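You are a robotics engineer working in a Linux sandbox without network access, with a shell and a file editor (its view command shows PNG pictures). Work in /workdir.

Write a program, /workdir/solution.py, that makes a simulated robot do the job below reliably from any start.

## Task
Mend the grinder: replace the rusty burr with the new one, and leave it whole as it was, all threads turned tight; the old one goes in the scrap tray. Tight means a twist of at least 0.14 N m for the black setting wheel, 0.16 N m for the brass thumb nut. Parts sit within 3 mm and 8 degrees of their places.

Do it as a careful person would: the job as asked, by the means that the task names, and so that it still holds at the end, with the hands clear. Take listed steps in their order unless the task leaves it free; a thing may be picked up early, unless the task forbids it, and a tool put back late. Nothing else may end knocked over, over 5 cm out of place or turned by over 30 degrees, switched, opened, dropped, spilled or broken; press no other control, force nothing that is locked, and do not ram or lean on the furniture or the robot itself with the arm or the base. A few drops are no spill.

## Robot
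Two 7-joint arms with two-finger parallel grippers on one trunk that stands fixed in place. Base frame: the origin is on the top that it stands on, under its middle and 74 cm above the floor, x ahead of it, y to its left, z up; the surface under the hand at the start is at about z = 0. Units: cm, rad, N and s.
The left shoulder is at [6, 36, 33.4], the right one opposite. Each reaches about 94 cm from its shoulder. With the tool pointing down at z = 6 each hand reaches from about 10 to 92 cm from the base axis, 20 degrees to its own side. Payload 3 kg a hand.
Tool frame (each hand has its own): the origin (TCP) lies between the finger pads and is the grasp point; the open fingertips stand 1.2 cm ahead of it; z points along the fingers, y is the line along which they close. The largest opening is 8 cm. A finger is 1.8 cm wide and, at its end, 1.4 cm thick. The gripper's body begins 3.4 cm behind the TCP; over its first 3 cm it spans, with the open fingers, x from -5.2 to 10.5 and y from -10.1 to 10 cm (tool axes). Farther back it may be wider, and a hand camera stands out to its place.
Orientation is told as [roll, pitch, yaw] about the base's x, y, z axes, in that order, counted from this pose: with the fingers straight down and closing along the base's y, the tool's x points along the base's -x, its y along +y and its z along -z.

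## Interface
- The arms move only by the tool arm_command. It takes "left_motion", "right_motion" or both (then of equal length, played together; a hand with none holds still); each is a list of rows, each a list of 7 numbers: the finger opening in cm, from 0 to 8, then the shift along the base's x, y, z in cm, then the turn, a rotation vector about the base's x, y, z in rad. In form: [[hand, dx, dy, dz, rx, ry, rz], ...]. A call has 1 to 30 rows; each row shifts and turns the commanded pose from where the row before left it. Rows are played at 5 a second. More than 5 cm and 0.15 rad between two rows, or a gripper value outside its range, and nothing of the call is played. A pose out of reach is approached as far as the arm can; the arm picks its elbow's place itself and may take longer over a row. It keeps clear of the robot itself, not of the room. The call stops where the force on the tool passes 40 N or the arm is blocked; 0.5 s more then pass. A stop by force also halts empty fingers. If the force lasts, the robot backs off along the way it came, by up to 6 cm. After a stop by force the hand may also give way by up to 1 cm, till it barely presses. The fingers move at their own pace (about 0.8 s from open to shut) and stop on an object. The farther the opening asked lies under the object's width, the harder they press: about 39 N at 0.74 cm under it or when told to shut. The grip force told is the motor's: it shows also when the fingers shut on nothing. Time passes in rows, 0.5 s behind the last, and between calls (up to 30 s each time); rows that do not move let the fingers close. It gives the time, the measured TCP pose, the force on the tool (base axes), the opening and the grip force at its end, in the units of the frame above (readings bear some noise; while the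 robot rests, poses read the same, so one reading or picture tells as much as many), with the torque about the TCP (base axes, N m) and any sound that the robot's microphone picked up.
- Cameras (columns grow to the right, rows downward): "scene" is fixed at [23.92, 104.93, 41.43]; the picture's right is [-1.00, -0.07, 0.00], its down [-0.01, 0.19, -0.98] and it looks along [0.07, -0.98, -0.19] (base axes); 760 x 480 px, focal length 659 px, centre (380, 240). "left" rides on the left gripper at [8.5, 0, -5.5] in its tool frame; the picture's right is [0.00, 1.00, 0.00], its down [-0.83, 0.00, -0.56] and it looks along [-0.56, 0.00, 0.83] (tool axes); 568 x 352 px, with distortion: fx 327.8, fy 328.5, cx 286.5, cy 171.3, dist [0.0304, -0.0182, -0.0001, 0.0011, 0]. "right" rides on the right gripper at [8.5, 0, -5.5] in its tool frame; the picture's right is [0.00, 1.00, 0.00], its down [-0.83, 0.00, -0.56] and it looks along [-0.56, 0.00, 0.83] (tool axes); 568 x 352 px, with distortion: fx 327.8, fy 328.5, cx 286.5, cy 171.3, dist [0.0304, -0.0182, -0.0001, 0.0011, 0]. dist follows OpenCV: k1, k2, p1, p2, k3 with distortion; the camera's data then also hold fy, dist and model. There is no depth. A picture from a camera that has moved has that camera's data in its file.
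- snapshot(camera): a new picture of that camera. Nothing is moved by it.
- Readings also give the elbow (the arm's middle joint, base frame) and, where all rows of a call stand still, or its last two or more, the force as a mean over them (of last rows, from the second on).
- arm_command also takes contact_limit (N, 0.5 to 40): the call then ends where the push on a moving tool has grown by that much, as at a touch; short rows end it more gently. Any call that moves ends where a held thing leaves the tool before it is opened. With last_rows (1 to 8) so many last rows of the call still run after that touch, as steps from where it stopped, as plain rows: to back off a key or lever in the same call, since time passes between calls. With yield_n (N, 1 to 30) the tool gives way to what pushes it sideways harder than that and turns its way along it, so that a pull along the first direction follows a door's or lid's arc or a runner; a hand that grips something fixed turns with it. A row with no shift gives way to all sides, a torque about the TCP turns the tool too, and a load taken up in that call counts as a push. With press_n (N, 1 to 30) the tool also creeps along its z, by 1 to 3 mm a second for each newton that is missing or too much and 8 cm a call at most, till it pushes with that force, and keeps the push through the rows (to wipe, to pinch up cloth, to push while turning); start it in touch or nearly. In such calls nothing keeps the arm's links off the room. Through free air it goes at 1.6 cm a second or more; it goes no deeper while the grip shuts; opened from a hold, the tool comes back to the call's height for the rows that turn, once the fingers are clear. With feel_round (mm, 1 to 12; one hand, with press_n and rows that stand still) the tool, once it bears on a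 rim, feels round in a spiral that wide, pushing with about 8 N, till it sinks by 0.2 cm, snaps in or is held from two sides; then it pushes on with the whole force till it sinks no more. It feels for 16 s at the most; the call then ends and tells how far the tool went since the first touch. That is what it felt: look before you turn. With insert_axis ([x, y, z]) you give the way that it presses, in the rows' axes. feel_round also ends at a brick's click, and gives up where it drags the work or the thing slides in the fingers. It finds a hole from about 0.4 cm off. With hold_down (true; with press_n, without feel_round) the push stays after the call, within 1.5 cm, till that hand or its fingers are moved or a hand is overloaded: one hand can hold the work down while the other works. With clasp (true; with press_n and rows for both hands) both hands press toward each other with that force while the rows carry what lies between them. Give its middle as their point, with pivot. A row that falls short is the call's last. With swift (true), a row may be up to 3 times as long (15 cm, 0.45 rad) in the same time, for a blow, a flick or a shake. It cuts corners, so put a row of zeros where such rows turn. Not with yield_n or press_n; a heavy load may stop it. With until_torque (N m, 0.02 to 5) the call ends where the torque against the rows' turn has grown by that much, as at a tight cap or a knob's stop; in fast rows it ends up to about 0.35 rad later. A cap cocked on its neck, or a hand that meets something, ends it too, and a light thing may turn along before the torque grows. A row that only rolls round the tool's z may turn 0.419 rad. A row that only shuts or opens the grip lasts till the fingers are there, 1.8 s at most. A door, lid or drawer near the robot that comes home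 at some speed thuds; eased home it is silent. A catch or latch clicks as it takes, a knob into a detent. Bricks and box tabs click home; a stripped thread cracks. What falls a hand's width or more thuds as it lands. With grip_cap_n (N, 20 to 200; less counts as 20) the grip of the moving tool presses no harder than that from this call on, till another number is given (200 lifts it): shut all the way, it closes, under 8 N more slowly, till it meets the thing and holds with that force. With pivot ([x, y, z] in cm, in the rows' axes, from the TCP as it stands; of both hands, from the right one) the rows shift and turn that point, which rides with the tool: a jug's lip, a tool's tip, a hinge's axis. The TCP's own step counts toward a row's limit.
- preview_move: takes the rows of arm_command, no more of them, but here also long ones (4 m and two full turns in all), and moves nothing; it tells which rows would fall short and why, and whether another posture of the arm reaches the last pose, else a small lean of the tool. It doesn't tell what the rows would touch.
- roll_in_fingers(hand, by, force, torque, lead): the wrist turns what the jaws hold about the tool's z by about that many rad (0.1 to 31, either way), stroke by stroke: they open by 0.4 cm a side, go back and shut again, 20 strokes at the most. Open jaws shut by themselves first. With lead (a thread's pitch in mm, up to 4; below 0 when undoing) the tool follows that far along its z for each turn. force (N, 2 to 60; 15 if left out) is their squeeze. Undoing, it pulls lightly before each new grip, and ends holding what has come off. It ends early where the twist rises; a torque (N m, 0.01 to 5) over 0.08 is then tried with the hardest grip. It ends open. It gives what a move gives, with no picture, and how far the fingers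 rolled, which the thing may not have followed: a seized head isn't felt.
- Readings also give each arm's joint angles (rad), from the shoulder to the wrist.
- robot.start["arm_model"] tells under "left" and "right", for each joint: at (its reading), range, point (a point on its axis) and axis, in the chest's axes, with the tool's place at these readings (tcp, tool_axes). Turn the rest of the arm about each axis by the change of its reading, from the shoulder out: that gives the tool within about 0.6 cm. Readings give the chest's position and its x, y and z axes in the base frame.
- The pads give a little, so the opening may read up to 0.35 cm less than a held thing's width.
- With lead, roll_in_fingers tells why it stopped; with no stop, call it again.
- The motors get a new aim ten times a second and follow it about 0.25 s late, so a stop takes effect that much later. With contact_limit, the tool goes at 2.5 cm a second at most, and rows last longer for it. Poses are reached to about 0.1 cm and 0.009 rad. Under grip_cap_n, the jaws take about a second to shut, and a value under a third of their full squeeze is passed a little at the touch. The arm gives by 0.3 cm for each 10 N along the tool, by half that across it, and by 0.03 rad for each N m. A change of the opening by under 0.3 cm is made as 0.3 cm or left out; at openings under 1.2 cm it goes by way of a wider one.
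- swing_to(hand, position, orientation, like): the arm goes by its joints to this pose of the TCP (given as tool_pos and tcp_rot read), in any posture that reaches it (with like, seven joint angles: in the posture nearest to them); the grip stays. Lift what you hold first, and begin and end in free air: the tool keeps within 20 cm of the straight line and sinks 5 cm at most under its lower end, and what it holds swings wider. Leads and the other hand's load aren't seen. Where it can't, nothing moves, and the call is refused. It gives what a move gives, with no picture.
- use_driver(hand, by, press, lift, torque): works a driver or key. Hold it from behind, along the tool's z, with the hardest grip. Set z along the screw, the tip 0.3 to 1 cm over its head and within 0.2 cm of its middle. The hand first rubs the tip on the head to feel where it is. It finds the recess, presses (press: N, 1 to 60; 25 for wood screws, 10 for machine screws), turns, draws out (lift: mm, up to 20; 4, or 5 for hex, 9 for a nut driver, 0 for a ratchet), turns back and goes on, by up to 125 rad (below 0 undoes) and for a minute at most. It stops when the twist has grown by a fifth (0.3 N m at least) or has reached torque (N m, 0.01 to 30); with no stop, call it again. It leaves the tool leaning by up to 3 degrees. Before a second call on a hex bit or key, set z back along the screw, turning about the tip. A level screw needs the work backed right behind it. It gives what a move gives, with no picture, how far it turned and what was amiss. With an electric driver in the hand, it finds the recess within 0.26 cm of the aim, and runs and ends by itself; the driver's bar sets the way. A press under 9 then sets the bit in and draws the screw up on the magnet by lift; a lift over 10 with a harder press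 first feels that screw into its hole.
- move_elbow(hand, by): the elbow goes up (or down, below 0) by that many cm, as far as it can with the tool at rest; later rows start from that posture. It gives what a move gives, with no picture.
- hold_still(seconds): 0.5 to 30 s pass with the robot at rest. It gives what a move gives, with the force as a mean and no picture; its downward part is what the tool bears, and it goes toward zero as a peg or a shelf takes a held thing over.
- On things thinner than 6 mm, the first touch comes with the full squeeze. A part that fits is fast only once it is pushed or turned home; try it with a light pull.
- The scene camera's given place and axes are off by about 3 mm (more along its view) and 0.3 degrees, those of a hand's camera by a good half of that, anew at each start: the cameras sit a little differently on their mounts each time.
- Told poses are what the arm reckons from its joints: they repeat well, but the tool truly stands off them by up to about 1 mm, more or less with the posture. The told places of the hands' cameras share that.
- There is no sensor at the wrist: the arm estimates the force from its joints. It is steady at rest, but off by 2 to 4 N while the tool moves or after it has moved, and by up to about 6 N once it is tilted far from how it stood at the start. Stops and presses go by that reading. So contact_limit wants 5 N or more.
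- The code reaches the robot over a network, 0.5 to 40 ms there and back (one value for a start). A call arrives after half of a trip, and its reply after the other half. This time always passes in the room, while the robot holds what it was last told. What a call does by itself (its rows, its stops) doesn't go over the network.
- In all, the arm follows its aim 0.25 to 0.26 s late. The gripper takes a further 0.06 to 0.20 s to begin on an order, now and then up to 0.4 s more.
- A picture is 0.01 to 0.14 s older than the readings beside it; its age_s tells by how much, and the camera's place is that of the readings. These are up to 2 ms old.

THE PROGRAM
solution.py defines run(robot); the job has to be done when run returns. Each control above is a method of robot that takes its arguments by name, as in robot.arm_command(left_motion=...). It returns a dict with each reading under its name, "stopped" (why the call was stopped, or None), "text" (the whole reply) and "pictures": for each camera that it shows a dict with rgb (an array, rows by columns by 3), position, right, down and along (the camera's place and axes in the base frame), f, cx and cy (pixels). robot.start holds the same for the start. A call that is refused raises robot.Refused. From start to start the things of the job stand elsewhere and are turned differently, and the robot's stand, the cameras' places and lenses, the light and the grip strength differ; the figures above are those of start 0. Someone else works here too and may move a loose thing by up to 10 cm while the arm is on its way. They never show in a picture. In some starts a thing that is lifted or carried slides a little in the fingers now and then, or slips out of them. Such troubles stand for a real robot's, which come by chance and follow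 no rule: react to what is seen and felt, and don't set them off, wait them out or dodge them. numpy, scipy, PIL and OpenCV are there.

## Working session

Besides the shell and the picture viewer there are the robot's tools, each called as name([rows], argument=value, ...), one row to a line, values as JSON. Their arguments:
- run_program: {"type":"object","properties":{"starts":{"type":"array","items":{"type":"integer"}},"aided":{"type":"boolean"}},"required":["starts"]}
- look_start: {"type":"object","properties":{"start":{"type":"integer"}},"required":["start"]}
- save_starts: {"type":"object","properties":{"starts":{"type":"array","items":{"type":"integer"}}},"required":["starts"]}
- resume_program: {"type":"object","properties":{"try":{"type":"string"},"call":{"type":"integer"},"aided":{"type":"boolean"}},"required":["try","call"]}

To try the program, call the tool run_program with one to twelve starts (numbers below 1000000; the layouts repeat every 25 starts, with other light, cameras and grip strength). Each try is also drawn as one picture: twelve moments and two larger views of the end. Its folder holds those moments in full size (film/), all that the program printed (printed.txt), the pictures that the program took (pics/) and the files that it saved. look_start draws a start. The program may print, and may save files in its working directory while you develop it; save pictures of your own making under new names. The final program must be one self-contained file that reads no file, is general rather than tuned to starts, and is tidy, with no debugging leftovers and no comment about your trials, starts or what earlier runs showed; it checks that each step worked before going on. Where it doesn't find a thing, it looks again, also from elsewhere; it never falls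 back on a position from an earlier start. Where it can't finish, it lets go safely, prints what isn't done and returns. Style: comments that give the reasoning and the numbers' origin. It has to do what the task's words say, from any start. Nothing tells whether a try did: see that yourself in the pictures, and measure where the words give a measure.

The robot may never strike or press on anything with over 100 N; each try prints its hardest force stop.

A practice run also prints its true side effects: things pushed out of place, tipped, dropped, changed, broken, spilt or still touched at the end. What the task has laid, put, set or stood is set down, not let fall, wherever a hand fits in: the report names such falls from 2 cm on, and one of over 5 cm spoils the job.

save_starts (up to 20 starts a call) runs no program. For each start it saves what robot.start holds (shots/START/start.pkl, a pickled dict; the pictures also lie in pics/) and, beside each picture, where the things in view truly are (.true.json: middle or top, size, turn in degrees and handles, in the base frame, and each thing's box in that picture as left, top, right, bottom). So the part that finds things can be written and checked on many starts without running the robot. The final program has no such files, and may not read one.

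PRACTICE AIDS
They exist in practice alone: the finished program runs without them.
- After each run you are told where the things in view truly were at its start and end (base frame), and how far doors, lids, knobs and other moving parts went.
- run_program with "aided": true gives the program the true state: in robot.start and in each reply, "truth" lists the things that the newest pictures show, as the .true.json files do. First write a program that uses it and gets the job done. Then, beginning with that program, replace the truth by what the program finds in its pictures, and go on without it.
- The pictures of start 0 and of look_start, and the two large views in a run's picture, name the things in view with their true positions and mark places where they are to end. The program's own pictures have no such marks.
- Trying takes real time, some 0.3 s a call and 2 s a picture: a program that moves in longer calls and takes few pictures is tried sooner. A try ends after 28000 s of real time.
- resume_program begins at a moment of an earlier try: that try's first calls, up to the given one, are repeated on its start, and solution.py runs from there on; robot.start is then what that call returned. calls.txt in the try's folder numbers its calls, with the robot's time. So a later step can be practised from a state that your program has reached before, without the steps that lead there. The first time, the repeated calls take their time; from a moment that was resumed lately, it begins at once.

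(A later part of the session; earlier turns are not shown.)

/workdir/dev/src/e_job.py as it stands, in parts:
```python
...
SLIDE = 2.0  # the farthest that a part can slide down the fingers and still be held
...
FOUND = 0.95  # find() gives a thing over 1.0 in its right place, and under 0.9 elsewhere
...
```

```bash
cd /workdir && ls dev && cat dev/build.sh && wc -l dev/src/*.py
```

```text
aid.py
aid_old.py
base0.py
build.sh
bundle.py
data.py
dbg.py
e1.py
e10.py
e11.py
e12.py
e13.py
e14.py
e15.py
e16.py
e2.py
e3.py
e4.py
e5.py
e6.py
e7.py
e8.py
e9.py
ed.py
mock.py
mocks.sh
mont.py
plan.py
plans.py
plans_now.py
probe.py
res.py
sab.py
src
survey_only.py
t_board.py
t_burr.py
t_ease.py
t_home.py
t_hop.py
t_leaf.py
t_leaf2.py
t_lean.py
t_lean2.py
t_lean3.py
t_line.py
t_load.py
t_lump.py
t_prop.py
t_q10.py
t_q11.py
t_q12.py
t_q13.py
t_q5.py
t_q6.py
t_q7.py
t_q8.py
t_q9.py
t_rank.py
t_spin.py
t_survey.py
t_twist.py
tail.py
trace.py
unused.py
vt.py
#!/bin/bash
# usage: build.sh [extra files]  -> /workdir/solution.py
cd /workdir/dev
cat src/[a-z]*_*.py "$@" > ../solution.py && python3 -m py_compile ../solution.py && wc -l ../solution.py
    60 dev/src/a_head.py
   216 dev/src/b_shapes.py
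   310 dev/src/c_vision.py
    77 dev/src/cz_table.py
   418 dev/src/d_arm.py
   843 dev/src/e_job.py
  1924 total
```

```bash
cd /workdir
dev/build.sh aid.py && cat dev/mocks.sh && timeout 570 dev/mocks.sh $(seq 25 46) 49 122 2>&1 | cut -c1-200 | tail -40
```

```text
1998 ../solution.py
#!/bin/bash
cd /workdir; a=("$@"); h=$(( (${#a[@]}+1)/2 ))
OMP_NUM_THREADS=1 python3 dev/mock.py "${a[@]:0:$h}" > /tmp/o1 2>&1 & OMP_NUM_THREADS=1 python3 dev/mock.py "${a[@]:$h}" > /tmp/o2 2>&1; wait; cat /tmp/o1 /tmp/o2 | cut -c1-300 | head -40
25 rrrrrrrrrrrr WHOLE [443] DONE cpu 41 leaf 2.5 t 599 calls 443 retries 0 []
26 llllllllllll WHOLE [443] DONE cpu 42 leaf 5.7 t 605 calls 443 retries 0 []
27 llllllllllll WHOLE [446] DONE cpu 44 leaf 4.7 t 598 calls 446 retries 0 []
28 llllllllllll WHOLE [444] DONE cpu 32 leaf 5.7 t 594 calls 444 retries 0 []
29 llllllllllll WHOLE [443] DONE cpu 34 leaf 3.7 t 597 calls 443 retries 0 []
30 rrrrrrlrrrrr WHOLE [461] DONE cpu 36 leaf 4.7 t 622 calls 461 retries 0 []
31 llllllllllll WHOLE [445] DONE cpu 29 leaf 2.6 t 589 calls 445 retries 0 []
32 rrrrrrrrrrrr WHOLE [442] DONE cpu 44 leaf 3.2 t 594 calls 442 retries 0 []
33 llllllllllll WHOLE [445] DONE cpu 45 leaf 2.0 t 595 calls 445 retries 0 []
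34 llllllllllll WHOLE [441] DONE cpu 46 leaf 3.0 t 586 calls 441 retries 0 []
35 rrrrrrlrrrrr WHOLE [462] DONE cpu 44 leaf 4.6 t 620 calls 462 retries 0 []
36 llllllllllll WHOLE [443] DONE cpu 42 leaf 4.4 t 588 calls 443 retries 0 []
37 rrrrrrrrrrrr WHOLE [441] DONE cpu 41 leaf 5.0 t 592 calls 441 retries 0 []
38 rrrrrrlrrrrr WHOLE [460] DONE cpu 43 leaf 4.5 t 620 calls 460 retries 0 []
39 llllllllllll WHOLE [444] DONE cpu 33 leaf 0.7 t 588 calls 444 retries 0 []
40 lllllrrlllll WHOLE [462] DONE cpu 33 leaf 2.1 t 620 calls 462 retries 0 []
41 llllllrlllll WHOLE [464] DONE cpu 43 leaf 2.3 t 616 calls 464 retries 0 []
42 rrrrrrrrrrrr WHOLE [443] DONE cpu 37 leaf 5.8 t 595 calls 443 retries 0 []
43 llllllllllll WHOLE [443] DONE cpu 47 leaf 3.3 t 589 calls 443 retries 0 []
44 rrrrrrlrrrrr WHOLE [460] DONE cpu 43 leaf 5.3 t 627 calls 460 retries 0 []
45 llllllllllll WHOLE [442] DONE cpu 39 leaf 4.6 t 588 calls 442 retries 0 []
46 llllllllllll WHOLE [442] DONE cpu 46 leaf 2.7 t 585 calls 442 retries 0 []
49 llllllllllll WHOLE [560] DONE cpu 41 leaf 3.2 t 697 calls 560 retries 0 []
122 lllllrrlllll WHOLE [476] DONE cpu 57 leaf 2.9 t 633 calls 476 retries 1 []
```

```bash
cd /workdir && sed -n 1,300p dev/src/e_job.py
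```

```text
# ------------------------------------------------------------------------------------------------
# The job
# ------------------------------------------------------------------------------------------------

YAWS = np.arange(24) * TURN / 24
STRAIGHT_DOWN = np.radians(34)  # the lean at which a hand's camera looks straight down
SLIDE = 2.0  # the farthest that a part can slide down the fingers and still be held
TRIES = 16  # for bringing one part to one place; relays and rightings count too
SEEN = 0.4  # edges suit the right pose by 0.45 to 0.8, and bare table by under 0.35
LUMP = 0.5  # a part scores 0.6 or more as a lump, the table's grain and other things' edges under 0.4
KNOWN = 0.58  # edges and colour together, of a part that is searched for
FOUND = 0.95  # find() gives a thing over 1.0 in its right place, and under 0.9 elsewhere


class Job:
    def __init__(self, robot):
        self.robot = robot
        self.arms = [Arm(robot, 'left'), Arm(robot, 'right')]
        self.grinder, self.tray, self.board = Thing('grinder', BODY), Thing('scrap tray', TRAY), Thing('board', BOARD)
        self.parts = make_parts()
        self.nut, self.crank, self.wheel, self.hopper, self.rusty, self.new = self.parts
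        self.table = None
        self.missing = []  # things that are to be searched for
        self.bumps = []  # spots on which the part in hand has touched down too early
        self.working = None  # the arm that is out over the table
        self.mechanic = None  # the arm that works on the stack from above

    def steps(self):
        stack = [self.nut, self.crank, self.wheel, self.hopper]
        yield 'find the things', self.survey
        for part in stack:
            yield f'take off the {part.name}', lambda part=part: self.bring(part, self.table_poses)
        yield 'put the rusty burr in the tray', lambda: self.bring(self.rusty, self.tray_poses)
        for part in [self.new] + stack[::-1]:
            yield f'put on the {part.name}' + ' tight' * (part.pitch > 0), lambda part=part: self.bring(part, self.shaft_poses)
        yield 'check the work', self.check

    def other(self, arm):
        return self.arms[arm is self.arms[0]]

    # -- where things are

    def restack(self):
        """Make the grinder's shape carry the parts that are on it, and give those their places."""
        self.grinder.shape = BODY
        for part in self.parts:
            if part.mounted:
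                self.grinder.shape = self.grinder.shape.carrying(part.shape, part.seat + part.rise)
                if self.grinder.place is not None:
                    part.stand(self.grinder.place + (part.seat + part.rise) * UP, self.grinder.yaw)

    def things(self, *but):
        """What is known to stand about."""
        away = self.missing + [arm.load for arm in self.arms]
        loose = [part for part in self.parts if not part.mounted and part not in away]
        return [thing for thing in (self.grinder, self.tray, self.board, *loose)
                if thing.place is not None and thing not in but]

    def on_floor(self, spots):
        """The spots, each at the level of what stands there."""
        spots = spots * [1, 1, 0]
        for thing, half, level in ((self.board, 4.6, 0.6), (self.tray, 5.2, 0.4), (self.grinder, 5.5, 7.04)):
            spots[np.abs((spots - thing.place) @ thing.turn)[:, :2].max(1) < half, 2] = level
        return spots

    def clutter(self, *but):
        """Points on all that stands about."""
        return np.vstack([thing.world(thing.shape.cloud) for thing in self.things(*but)] + [self.table.walls])

    def room(self, arm, opening, *but, load=None):
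        balls = np.vstack([np.pad(self.clutter(*but, load), ((0, 0), (0, 1))), trunk_balls(arm, self.other(arm))])
        return Room(arm, balls, opening, load)

    # -- moving about

    def travel(self, arm, goal):
        """Take the hand to a pose by a short way that is clear; False if there is none."""
        arm.raise_elbow()
        route = Route(arm, self.room(arm, arm.span if arm.load else arm.opening, load=arm.load), goal)
        for corners in itertools.chain(itertools.islice(route.plain(), 8), itertools.islice(route.winding(), 3)):
            legs = [arm.arc(a, b) for a, b in zip(corners, corners[1:]) if not a.near(b)]
            if legs and not arm.can_play(sum(legs, [])):
                continue
            for leg in legs:
                if not arm.play(leg):
                    raise Lost(f'the {arm.side} arm met something on its way')
                arm.raise_elbow()
            return True
        return False

    def travel_to_best(self, arm, poses, rise):
        """Go to above the first of the poses that can be reached, and give that pose."""
        for pose in poses[:12]:
            above = pose.at_height(rise(pose.tcp[2]))
            if self.travel(arm, above) and arm.can_play(arm.line(pose, 3.0)):
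                return pose
        raise NoWay(f'the {arm.side} arm finds no way there')

    def swing(self, arm, stations):
        """Take an empty hand, high up, through stations given as bearing and reach from its shoulder."""
        for bearing, reach in stations:
            if not self.travel(arm, arm.from_polar(reach, bearing, HIGH + 2, bearing)):
                raise Stuck(f'the {arm.side} arm cannot swing round')

    def rest(self, arm):
        """Swing an arm round, folded, and unfold it with its back to the grinder.

        The shoulder is much broader than deep, so that leaves the other hand the most room.
        """
        away = arm.outward * np.clip(np.pi + arm.outward * arm.bearing(self.grinder.place), 1.6, 2.4)
        ahead = -0.25 * arm.outward
        if abs(arm.reading('joint angles')[2]) > TURN / 4:  # the shoulder has its back to the hand, and would run out of range
            self.swing(arm, [(ahead, 60)])
            arm.stretch_out(ahead, HIGH + 2)
        self.swing(arm, [(ahead, 30), (away, 30)])
        arm.stretch_out(away, HIGH + 2)

    def use(self, arm):
        if arm is not self.working:
            self.rest(self.working)
            self.swing(arm, [(arm.bearing(arm.tcp), 30), (-0.25 * arm.outward, 30)])
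            self.working = arm

    # -- choosing how to hold and where to put

    @staticmethod
    def ranked(arm, rated):
        """The usable ones of (merit, pose) pairs, best first.

        Less turning of the wrist breaks ties, and a pose at which something has gone wrong loses ground.
        """
        doubts = lambda pose: sum(apart(pose.tcp, bad.tcp) < 2 and abs(pose.yaw - bad.yaw) < 0.4 for bad in arm.mishaps)
        rated = [(merit - 0.15 * abs(pose.yaw - arm.pose.yaw) - doubts(pose), pose) for merit, pose in rated if merit > -np.inf]
        return [pose for _, pose in sorted(rated, key=lambda pair: -pair[0])]

    def stroke(self, arm, part):
        """The longest range of yaws through which the hand can turn a threaded part."""
        room = self.room(arm, part.opening, self.grinder)
        tcp = self.grinder.place + (part.seat + part.grip) * UP
        yaws = arm.middle_yaw(tcp) + np.linspace(-2.5, 2.5, 51)
        runs, count = ndimage.label([room.clearance(Pose(tcp, yaw)) > 1.0 for yaw in yaws])
        if not count:
            raise NoWay(f'there is no room to turn the {part.name}')
        return yaws[runs == np.argmax(np.bincount(runs)[1:]) + 1][[0, -1]]

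    def rate_grasps(self, arm, part, for_shaft):
        """(merit, pose) pairs for gripping a part; for_shaft, only in ways with which it can go on there."""
        if part.mounted and part.pitch:  # best at the beginning of a stroke
            return [(-yaw, Pose(part.place + part.grip * UP, yaw)) for yaw in np.linspace(*self.stroke(arm, part), 5)]
        under = self.grinder if part.mounted else self.board if apart(part.place, self.board.place) < 7 else None
        # The palm would meet the shaft's top, so a burr goes on and off it in a leaning hand.
        # Otherwise the hand leans only to keep away from something close by.
        leans = [part.lean] if part.mounted or for_shaft else [0.0, -0.3, 0.4, 0.8]
        rated = [] if part.fallen else self.rate_upright(arm, part, self.room(arm, part.opening, part, under), leans)
        if for_shaft:
            at_shaft = None
            for index, (merit, pose) in enumerate(rated):
                if part.holds or at_shaft is None:
                    part.hold(pose)
                    at_shaft = max(merit for merit, _ in self.rate_shaft(arm, part))
                rated[index] = min(merit, at_shaft) + 0.5 * merit, pose
        elif not rated and not part.mounted:
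            rated = [(merit - 4, pose) for merit, pose in self.rate_anyhow(arm, part, self.room(arm, part.opening, under))]
        return rated

    @staticmethod
    def rate_upright(arm, part, room, leans):
        """Grasps of an upright part about its axis."""
        rated = []
        for lean, hold in itertools.product(leans, part.holds or YAWS):
            on_board = 0.3 < part.place[2] < 1  # which has a rim
            height = max(part.grip, hand_depth(Pose(UP, 0.0, lean).turn[2]) + 0.25 * on_board)
            pose = arm.make_pose(part.place + height * UP, part.yaw - hold, lean)
            merit = room.merit(pose) - (3 + 2 * abs(lean)) * (lean != leans[0])
            if part.shape is CRANK:  # best squarely across the bar, with the knob away from the camera
                merit -= 4 * abs(wrap(hold, np.pi)) + 3 * (np.cos(hold) < 0)
            if merit > -np.inf:
                rated.append((merit, pose))
        return rated

    @staticmethod
    def rate_anyhow(arm, part, room, quarters=range(4), skews=(0.0, -0.25, 0.25, -0.5, 0.5)):
        """Grasps of a part as it lies, rated by how far leaning the other way then raises it.

        Gripped across its axis it goes from its side to upright, or from upside down to its side.
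        Gripped by its ends it stays as it lies, but can be taken out of a tight place.
        """
        x, y, z = part.turn[:, 2]
        floor = part.world(part.shape.extremes)[:, 2].min()
        rated = []
        for quarter, askew in itertools.product(quarters, skews):
            yaw = np.arctan2(y, x) + quarter * TURN / 4 + askew
            handles = part.handles if quarter % 2 == 0 or abs(z) > 0.95 else [part.shape.corners[0].mean(0) * UP]
            for handle, lean in itertools.product(handles, np.linspace(*LEANS, 19)):
                turn = Pose(UP, yaw, lean).turn
                tcp = part.world(handle) - 0.4 * turn[:, 2]  # toward the fingertips, where the hand is freer to lean
                lift = max(floor + hand_depth(turn[2]) + 0.15 * (floor > 0.3) - tcp[2], 0)
                pose = arm.make_pose(tcp + lift * UP, yaw, lean)
                merit = room.merit(pose) if lift < 0.35 else -np.inf
                if merit > -np.inf:
                    part.hold(pose)
                    merit -= 8 * max(landing_leans(part)[1][0], 0.2) + 0.5 * abs(lean - 0.3) + 4 * abs(askew) * (abs(z) < 0.95)
                    rated.append((merit, pose))
        return rated

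    def seated(self, arm, part, yaw, height):
        """The pose in which the hand holds a part upright on the shaft's line, at that height."""
        lean = part.upright_lean()
        if part.holds:  # the part's own yaw counts, so the hand's follows from it
            ahead = Pose(UP, 0.0, lean).turn @ part.in_hand[1][:, 0]
            yaw = self.grinder.yaw - np.arctan2(ahead[1], ahead[0])
        return arm.make_pose(self.grinder.place + height * UP - Pose(UP, yaw, lean).turn @ part.in_hand[0], yaw, lean)

    def rate_shaft(self, arm, part):
        room = self.room(arm, part.width + 1, self.grinder, load=part)
        poses = [self.seated(arm, part, yaw, part.seat + part.entry) for yaw in ([0.0] if part.holds else YAWS)]
        return [(min(room.merit(pose), room.merit(pose.shifted((SHAFT_TOP - part.seat - 6) * UP)) if part.lean else np.inf), pose)
                for pose in poses]

    def shaft_poses(self, arm, part):
        return self.ranked(arm, self.rate_shaft(arm, part))

    @staticmethod
    def landing(arm, part, spot, yaw, lean):
        """The pose in which the held part, or else the hand, just comes down to a spot."""
        turn = Pose(UP, yaw, lean).turn
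        offset = np.append(turn[:2] @ part.in_hand[0], -max(part.depth(turn[2]), hand_depth(turn[2])))
        return arm.make_pose(spot - offset, yaw, lean)

    def tray_poses(self, arm, part):
        """A leaning hand is low at its back; so near the rim it leans less, and the burr rocks upright."""
        room = self.room(arm, part.width + 1, load=part)
        rated = []
        for lean in {round(np.clip(part.upright_lean(), 0, most), 2) for most in (0.0, 0.3, 0.55)}:
            for yaw in self.tray.yaw + YAWS:
                pose = self.landing(arm, part, self.tray.place + 0.4 * UP, yaw, lean)
                rated.append((room.merit(pose) + lean, pose))
        return self.ranked(arm, rated)

    def table_poses(self, arm, part, heir=None):
        """Poses that stand a part on free table near the grinder, where the heir can take it up for the shaft."""
        heir = heir or (self.mechanic if not part.lean else arm)
        spots = self.table.cells[ndimage.binary_erosion(self.table.top, iterations=4)]
        away = lambda point: np.hypot(*(spots - point).T[:2])
        scores = 0.5 * np.minimum(self.table.gap(spots), 14) - 0.25 * np.maximum(away(self.grinder.place), 19)
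        for user in {arm, heir}:
            scores -= 0.4 * np.maximum(np.abs(away(user.shoulder) - 50) - 12, 0)
        # The gripper is 21 cm long: count room up to 11 cm from all that stands about, and 14 from the robot.
        bounds = [(thing.world(thing.shape.cloud.mean(0)), np.ptp(thing.shape.cloud[:, 0]) / 2, 11) for thing in self.things(part)]
        bounds += [(np.zeros(3), 7, 14)] + [(user.shoulder, 11, 14) for user in self.arms] + [(spot, 2, 2) for spot in self.bumps]
        for middle, radius, plenty in bounds:
            scores += np.where(away(middle) > radius + 5, 0.4 * np.minimum(away(middle) - radius, plenty), -np.inf)
        room, heirs_room = self.room(arm, part.opening, load=part), self.room(heir, part.opening, part)
        leans = np.unique(landing_leans(part)[0][:3 if part.tumbled else 1])
        retraced = heir is arm and abs(part.lean - leans[0]) < 0.1 and not part.tumbled  # taken up as it is put down
        rated, good = [], 0
        for index, lean in itertools.product(peaks(scores, spots, 70, 4.0), leans):
            poses = [self.landing(arm, part, spots[index], yaw, lean) for yaw in YAWS]
            handles = spots[index] + [pose.turn @ part.in_hand[1] @ part.handles[0] for pose in poses]  # the crank's is far out
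            poses = self.ranked(arm, [(room.merit(pose), pose) for pose, gap in zip(poses, self.table.gap(handles)) if gap > 4])
            for _ in range(2 if retraced else 4):
                if poses:
                    outlook = 0.0 if retraced else self.outlook(heir, heirs_room, part, poses[0])
                    rated.append((scores[index] + room.merit(poses[0]) + outlook, poses[0]))
                    good += outlook > -4
                    poses = [pose for pose in poses if abs(pose.yaw - poses[0].yaw) > 0.7]
            if good >= 12 * len(leans) or len(rated) >= 150:
                break
        return self.ranked(arm, rated)

    def outlook(self, arm, room, part, pose):
        """How upright a part that is let go of at a pose ends, and how well an arm could take it up.

        The third best grasp counts, as the robot may refuse some.
        """
        part = replace(part)
        part.follow(pose)
        bonus = 8 * part.tumbled - 3 * part.tilt  # less can be asked of a part that has fallen
        part.come_to_rest(part.place * [1, 1, 0])
        if part.fallen:
            rated = [(merit - 4, pose) for merit, pose in self.rate_anyhow(arm, part, room, (0, 2), (0.0,))]
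        else:
            rated = self.rate_upright(arm, part, room, [part.lean])
        return sorted([-25.0] * 3 + [merit for merit, _ in rated])[-3] + bonus - 6 * part.tilt

    def choose(self, part, goal, barred):
        """The arm that takes a part on, its grasps, and where it puts the part.

        If no arm reaches both the part and the goal, one stands it down for the other;
        and a fallen part is stood up first.
        """
        first = self.working if part.lean else self.mechanic
        arms = sorted(self.arms, key=lambda arm: arm is not first)
        for arm in arms if not part.fallen else ():
            if (arm, 'take') in barred or (arm, 'put') in barred or (goal == self.shaft_poses and not part.lean and arm is not first):
                continue
            grasps = self.ranked(arm, self.rate_grasps(arm, part, goal == self.shaft_poses))
            if grasps:
                part.hold(grasps[0])
                if goal(arm, part):
```

```bash
cd /workdir && sed -n 300,580p dev/src/e_job.py
```

```text
                if goal(arm, part):
                    return arm, grasps, goal
        rated = {arm: self.rate_grasps(arm, part, False) for arm in arms if (arm, 'take') not in barred}
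        if any(rated.values()):
            arm = max(rated, key=lambda arm: max([-np.inf] + [merit for merit, _ in rated[arm]]) + 3 * (arm is first))
            turn = Pose(UP, 0.0, part.lean).turn
            part.in_hand = -part.grip * turn[2], turn.T  # as it will be held once it stands elsewhere
            heirs = [heir for heir in arms[::-1] if (heir, 'put') not in barred and goal(heir, replace(part, tumbled=False))]
            heir = self.mechanic if self.mechanic in heirs or not heirs else heirs[0]
            return arm, self.ranked(arm, rated[arm]), lambda *how: self.table_poses(*how, heir)
        raise Stuck(f'no hand can get at the {part.name}')

    # -- taking and putting

    def bring(self, part, goal):
        """Take a part from wherever it is to the goal, starting afresh when something is amiss."""
        barred = set()  # what the robot has refused, though the rough model of the arms allows it
        for arm in self.arms:
            arm.mishaps = []
        for _ in range(TRIES):
            try:
                self.recover(barred)
                if self.is_at(part, goal):
                    return
                arm, grasps, target = self.choose(part, goal, barred)
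                self.use(arm)
                self.take(arm, part, grasps)
                barred -= {(arm, 'take') for arm in self.arms}
                if target == self.shaft_poses:
                    return self.put_on_shaft(arm, part)
                self.set_down(arm, part, target)
            except Lost as trouble:
                print(f'Trying again: {trouble}.')
                self.working.mishaps.append(self.working.pose)
                if isinstance(trouble, NoWay):
                    barred.add((self.working, 'put' if self.working.load else 'take'))
                elif trouble.thing and trouble.thing not in self.missing:
                    self.missing.append(trouble.thing)
        raise Stuck(f'the {part.name} did not get there in {TRIES} tries')

    def is_at(self, part, goal):
        """Whether a part, as last seen, stands on the table or lies in the tray, if that is the goal."""
        if part.mounted or goal == self.shaft_poses:
            return False
        level = self.on_floor(part.place[None])[0, 2]
        return level == 0.4 if goal == self.tray_poses else level < 1 and not part.fallen

    def recover(self, barred):
        """Stand down what the hand still holds, and search for what is missing."""
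        arm = self.working
        self.stand_down(arm, self.other(arm) if (arm, 'put') in barred else None)
        if self.missing:
            self.withdraw(arm)
        while self.missing:
            self.search(self.missing[-1])
            self.missing.pop()

    def withdraw(self, arm):
        """Open the fingers and lift them over the parts on the table, or over the stack if they are at it."""
        arm.open(min(max(arm.opening, arm.reading('width') + 1.0, 4.0), 8.0))
        at_shaft = self.grinder.place is not None and apart(arm.tcp, self.grinder.place) < 8 and arm.tcp[2] > self.hopper.seat
        arm.move(arm.pose.at_height(max(arm.pose.tcp[2], SHAFT_TOP + 4.2 if at_shaft else 9.0)), 1.5)

    def stand_down(self, arm, heir=None):
        if arm.load:
            self.draw_off(arm)
            self.set_down(arm, arm.load, lambda *how: self.table_poses(*how, heir))

    def reach_for(self, arm, part, grasps):
        """Bring the open fingers round a part.  It may be moved at any time, so look till the last."""
        arm.open(part.opening)
        watched = self.grinder if part.mounted else part
        grasp = self.travel_to_best(arm, grasps, lambda z: max(z + 4, SHAFT_TOP + 4.2) if part.mounted else z + 6)
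        place, turn = part.place, part.turn
        for rise in (arm.pose.tcp[2] - grasp.tcp[2], 0.0):
            if not rise and not arm.move(pose, 0.5, contact_limit=8) and arm.tcp[2] > pose.tcp[2] + 0.15:
                raise Lost(f'the fingers met something on their way to the {part.name}', part)
            if rise or not part.fallen:  # the fingers may hide a part that lies, and it need not be gripped exactly
                self.see(arm, watched)
            swing = Rotation.from_matrix(part.turn @ turn.T).as_rotvec()[2] * (not part.round)
            pose = Pose(part.place + turn_about(UP, swing) @ (grasp.tcp - place), grasp.yaw + swing, grasp.lean).at_height(grasp.tcp[2])
            if apart(pose.tcp, grasp.tcp) > 1.0 or abs(swing) > 0.25:
                raise Lost(f'the {part.name} has moved')
            if rise:
                arm.move(pose.shifted(rise * UP))
        arm.settle(pose)

    def take(self, arm, part, grasps):
        self.reach_for(arm, part, grasps)
        part.hold(arm)
        if part.mounted and part.pitch:
            self.unscrew(arm, part)
        else:
            arm.grip(part)
        arm.load = part
        part.hold(arm)
        if not part.tumbled:
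            part.in_hand[0][1] = 0.0  # the fingers have centred it
        if part.mounted:
            part.mounted = False
            self.restack()
            self.draw_off(arm)
        else:
            arm.shift(3 * UP)

    def draw_off(self, arm):
        """Lift the load till it is clear of the shaft, gently, for the grinder stands loose."""
        arm.load.follow(arm)
        rise = SHAFT_TOP + SLIDE - arm.load.place[2]
        if rise <= 0 or apart(arm.load.place, self.grinder.place) > 2:
            return
        start = arm.pose
        for count in range(1, 13):
            if arm.move(arm.pose.at_height(start.tcp[2] + rise), 0.5, contact_limit=10):
                return
            # A hole that is a millimetre off catches under the shaft's square: back off and try beside, in a spiral.
            arm.move(start.shifted(0.045 * np.sqrt(count) * heading(2.4 * count)).at_height(arm.tcp[2] - 0.3))
        raise Stuck(f'the {arm.load.name} sticks on the shaft')

    def set_down(self, arm, part, goal):
        pose = self.travel_to_best(arm, goal(arm, part), lambda z: z + 5)
        if goal == self.tray_poses:
            place = self.tray.place
            self.see(arm, self.tray)
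            if apart(place, self.tray.place) > 1.0:
                pose = self.travel_to_best(arm, goal(arm, part), lambda z: z + 5)
        arm.move(pose.shifted(SLIDE * UP))
        # Go down by feel, if need be till the fingers touch; a stop well above the floor is tried again.
        up = pose.turn[2]
        beyond = max(part.depth(up) - hand_depth(up) + 0.4, 0.0)
        for _ in range(2):
            arm.move(pose.shifted(-beyond * UP), 0.2, contact_limit=6)
            early = arm.tcp[2] - pose.tcp[2]
            if early < 0.4:
                break
        if early > 1.0:  # it has slid far down the fingers, or something lies there: allow for both
            part.in_hand[0][:] -= early * up
            self.bumps.append(pose.tcp)
            arm.shift(4 * UP)
            raise Lost(f'the {part.name} touches down too early')
        self.bumps = []
        part.follow(arm)
        arm.release()
        arm.shift(6 * UP)
        part.come_to_rest(self.on_floor(part.place[None])[0])
        if part.tumbled:
            raise Lost(f'the {part.name} needs a fresh look', part)
        self.see(arm, part)

    def put_on_shaft(self, arm, part):
        self.travel_to_best(arm, self.shaft_poses(arm, part), lambda z: z + SHAFT_TOP + SLIDE - part.seat - part.entry)
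        for _ in range(3):
            self.line_up(arm, part)
            if self.push_home(arm, part):
                break
            self.draw_off(arm)
        else:
            raise Lost(f'the {part.name} does not go on the shaft', part)
        part.follow(arm)
        if part is self.wheel and part.place[2] < part.seat + part.entry / 2:
            part.turn_over()
            part.hold(arm)
            raise Lost('the setting wheel slides over its thread, so it is upside down')
        arm.release()
        part.mounted, part.rise = True, part.entry
        self.restack()
        if part.pitch:
            self.screw_down(arm, part)
        self.withdraw(arm)

    def line_up(self, arm, part):
        """Hold the load's hole 0.5 cm over the shaft, judging both in the same picture."""
        for gap in (0.9, 0.5):
            self.see_load(arm, part)
            goal = self.seated(arm, part, arm.pose.yaw, SHAFT_TOP + gap)
            if apart(goal.tcp, arm.tcp) > 2.0:
                raise Lost('the grinder has moved', self.grinder)
            arm.settle(Pose(goal.tcp, arm.pose.yaw + wrap(goal.yaw - arm.pose.yaw), goal.lean))

    def push_home(self, arm, part):
        """Lower the load along the shaft by feel; True once it is at its height."""
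        part.follow(arm)
        home = arm.tcp[2] - (part.place[2] - self.grinder.place[2] - part.seat - part.entry)
        tip = home + SHAFT_TOP - part.seat - part.entry
        for _ in range(4):
            # Short rows where it may touch, at the tip and at its seat: a stop comes 0.25 s late.
            heights = [arm.pose.tcp[2]]
            while heights[-1] > home - 0.35:
                heights.append(heights[-1] - (0.4 if home + 0.9 < heights[-1] < tip - 0.5 else 0.15))
            arm.play([arm.pose.at_height(z) for z in heights], contact_limit=6)
            if arm.tcp[2] < home + 0.3:
                return True
            arm.feel_down(3 if part.lean else 2, 6)
            if arm.tcp[2] < home + 0.15:
                return True
        return False

    # -- threads

    def turning_range(self, arm, part):
        """The yaws between which the open hand, now round the part, can really roll."""
        ends = []
        for end in self.stroke(arm, part):
            while abs(end - arm.pose.yaw) > 0.2 and not arm.can_play(arm.line(Pose(arm.pose.tcp, end), 3.0)):
                end -= 0.2 * np.sign(end - arm.pose.yaw)
            ends.append(end)
        if ends[1] - ends[0] < 0.8:
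            raise NoWay(f'there is no room to turn the {part.name}')
        return ends

    def unscrew(self, arm, part):
        """Turn a part off its thread, stroke by stroke, and end holding it."""
        first, last = self.turning_range(arm, part)
        thread = part.entry / part.pitch * TURN
        base, turned = arm.pose.tcp[2] - part.rise, thread * part.rise / part.entry
        height = lambda angle: base + part.entry * min(angle / thread, 1.0)
        while turned < 2.5 * thread:
            arm.open(part.width + 1.0)
            arm.roll(first)
            arm.grip(part)
            turned += last - first
            arm.roll(last, height(turned) - arm.pose.tcp[2])
            part.rise = height(turned) - base
            if turned > thread:
                # A 0.3 cm pull meets 7 N or more while the thread holds (the arm's give), else none.
                pull, z = arm.reading('ft_force')[2], arm.tcp[2]
                arm.shift(0.3 * UP)
                if pull - arm.reading('ft_force')[2] < 4.5 and arm.tcp[2] > z + 0.15:
                    part.place = np.append(part.place[:2], arm.tcp[2] - part.grip)
                    return
                arm.shift(-0.3 * UP)
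        raise Stuck(f'the {part.name} does not come off its thread')

    def twist(self, arm, part, angle, squeeze, drop=0.0):
        """Turn a part on by an angle and give the twist at the end.

        The arm's estimate of the twist is off by up to 0.2 N m, but by the same amount as long as
        it rests; so the reading after the fingers have let go is taken from the one before.
        """
        arm.grip(part, squeeze)
        arm.roll(arm.pose.yaw - angle, -drop)
        loaded = arm.reading('moment')[2]
        arm.open(part.width + 1.0)
        return loaded - arm.reading('moment')[2]

    def screw_down(self, arm, part):
        self.see(arm, self.grinder)
        home = self.grinder.place + (part.seat + part.grip) * UP
        arm.settle(Pose(home + part.rise * UP, arm.pose.yaw))
        last, first = self.turning_range(arm, part)
        thread = part.entry / part.pitch * TURN
        turned, twists = thread * (1 - part.rise / part.entry), []
        # A reading of the twist scatters by 0.06 N m, so ask for two that lie well over the mark.
        while sum(twist > (1.5 if len(twists) < 14 else 1.25) * part.tight for twist in twists) < 2:
            if turned > 2 * thread or len(twists) > 30:
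                raise Lost(f'the {part.name} does not come tight on its thread')
            # Long strokes till a turn and a half before the seat, then shorter ones; the shortest once it resists.
            angle = 0.25 if twists else min(max(thread - 1.5 * TURN - turned, 1.2), first - last)
            if arm.pose.yaw - angle < last - 0.01:
                arm.roll(first)
            turned += angle
            drop = arm.pose.tcp[2] - home[2] - part.entry * max(0.9 - turned / thread, 0.0)
            twist = self.twist(arm, part, angle, part.squeeze if len(twists) < 7 else 60.0, drop)
            if twists or twist > 0.11:
                twists.append(twist)
            if len(twists) > 3 and np.mean(twists[-3:]) < 0.06:
                twists = []  # a false alarm: it runs freely
        part.rise = 0.0
        self.restack()
        print(f'The {part.name} is tight, at {max(twists):.2f} N m.')

    # -- looking

    def see(self, arm, thing, view=None):
        """Look at a thing from where the hand is, and set its place right."""
        view, place, turn = view or arm.look(), thing.place, thing.turn
        others = self.things(thing)
        if arm.load:
            arm.load.follow(arm)
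            others.append(arm.load)
        slack = slack_of(1.0, 0.0 if thing.round else 0.15)
```

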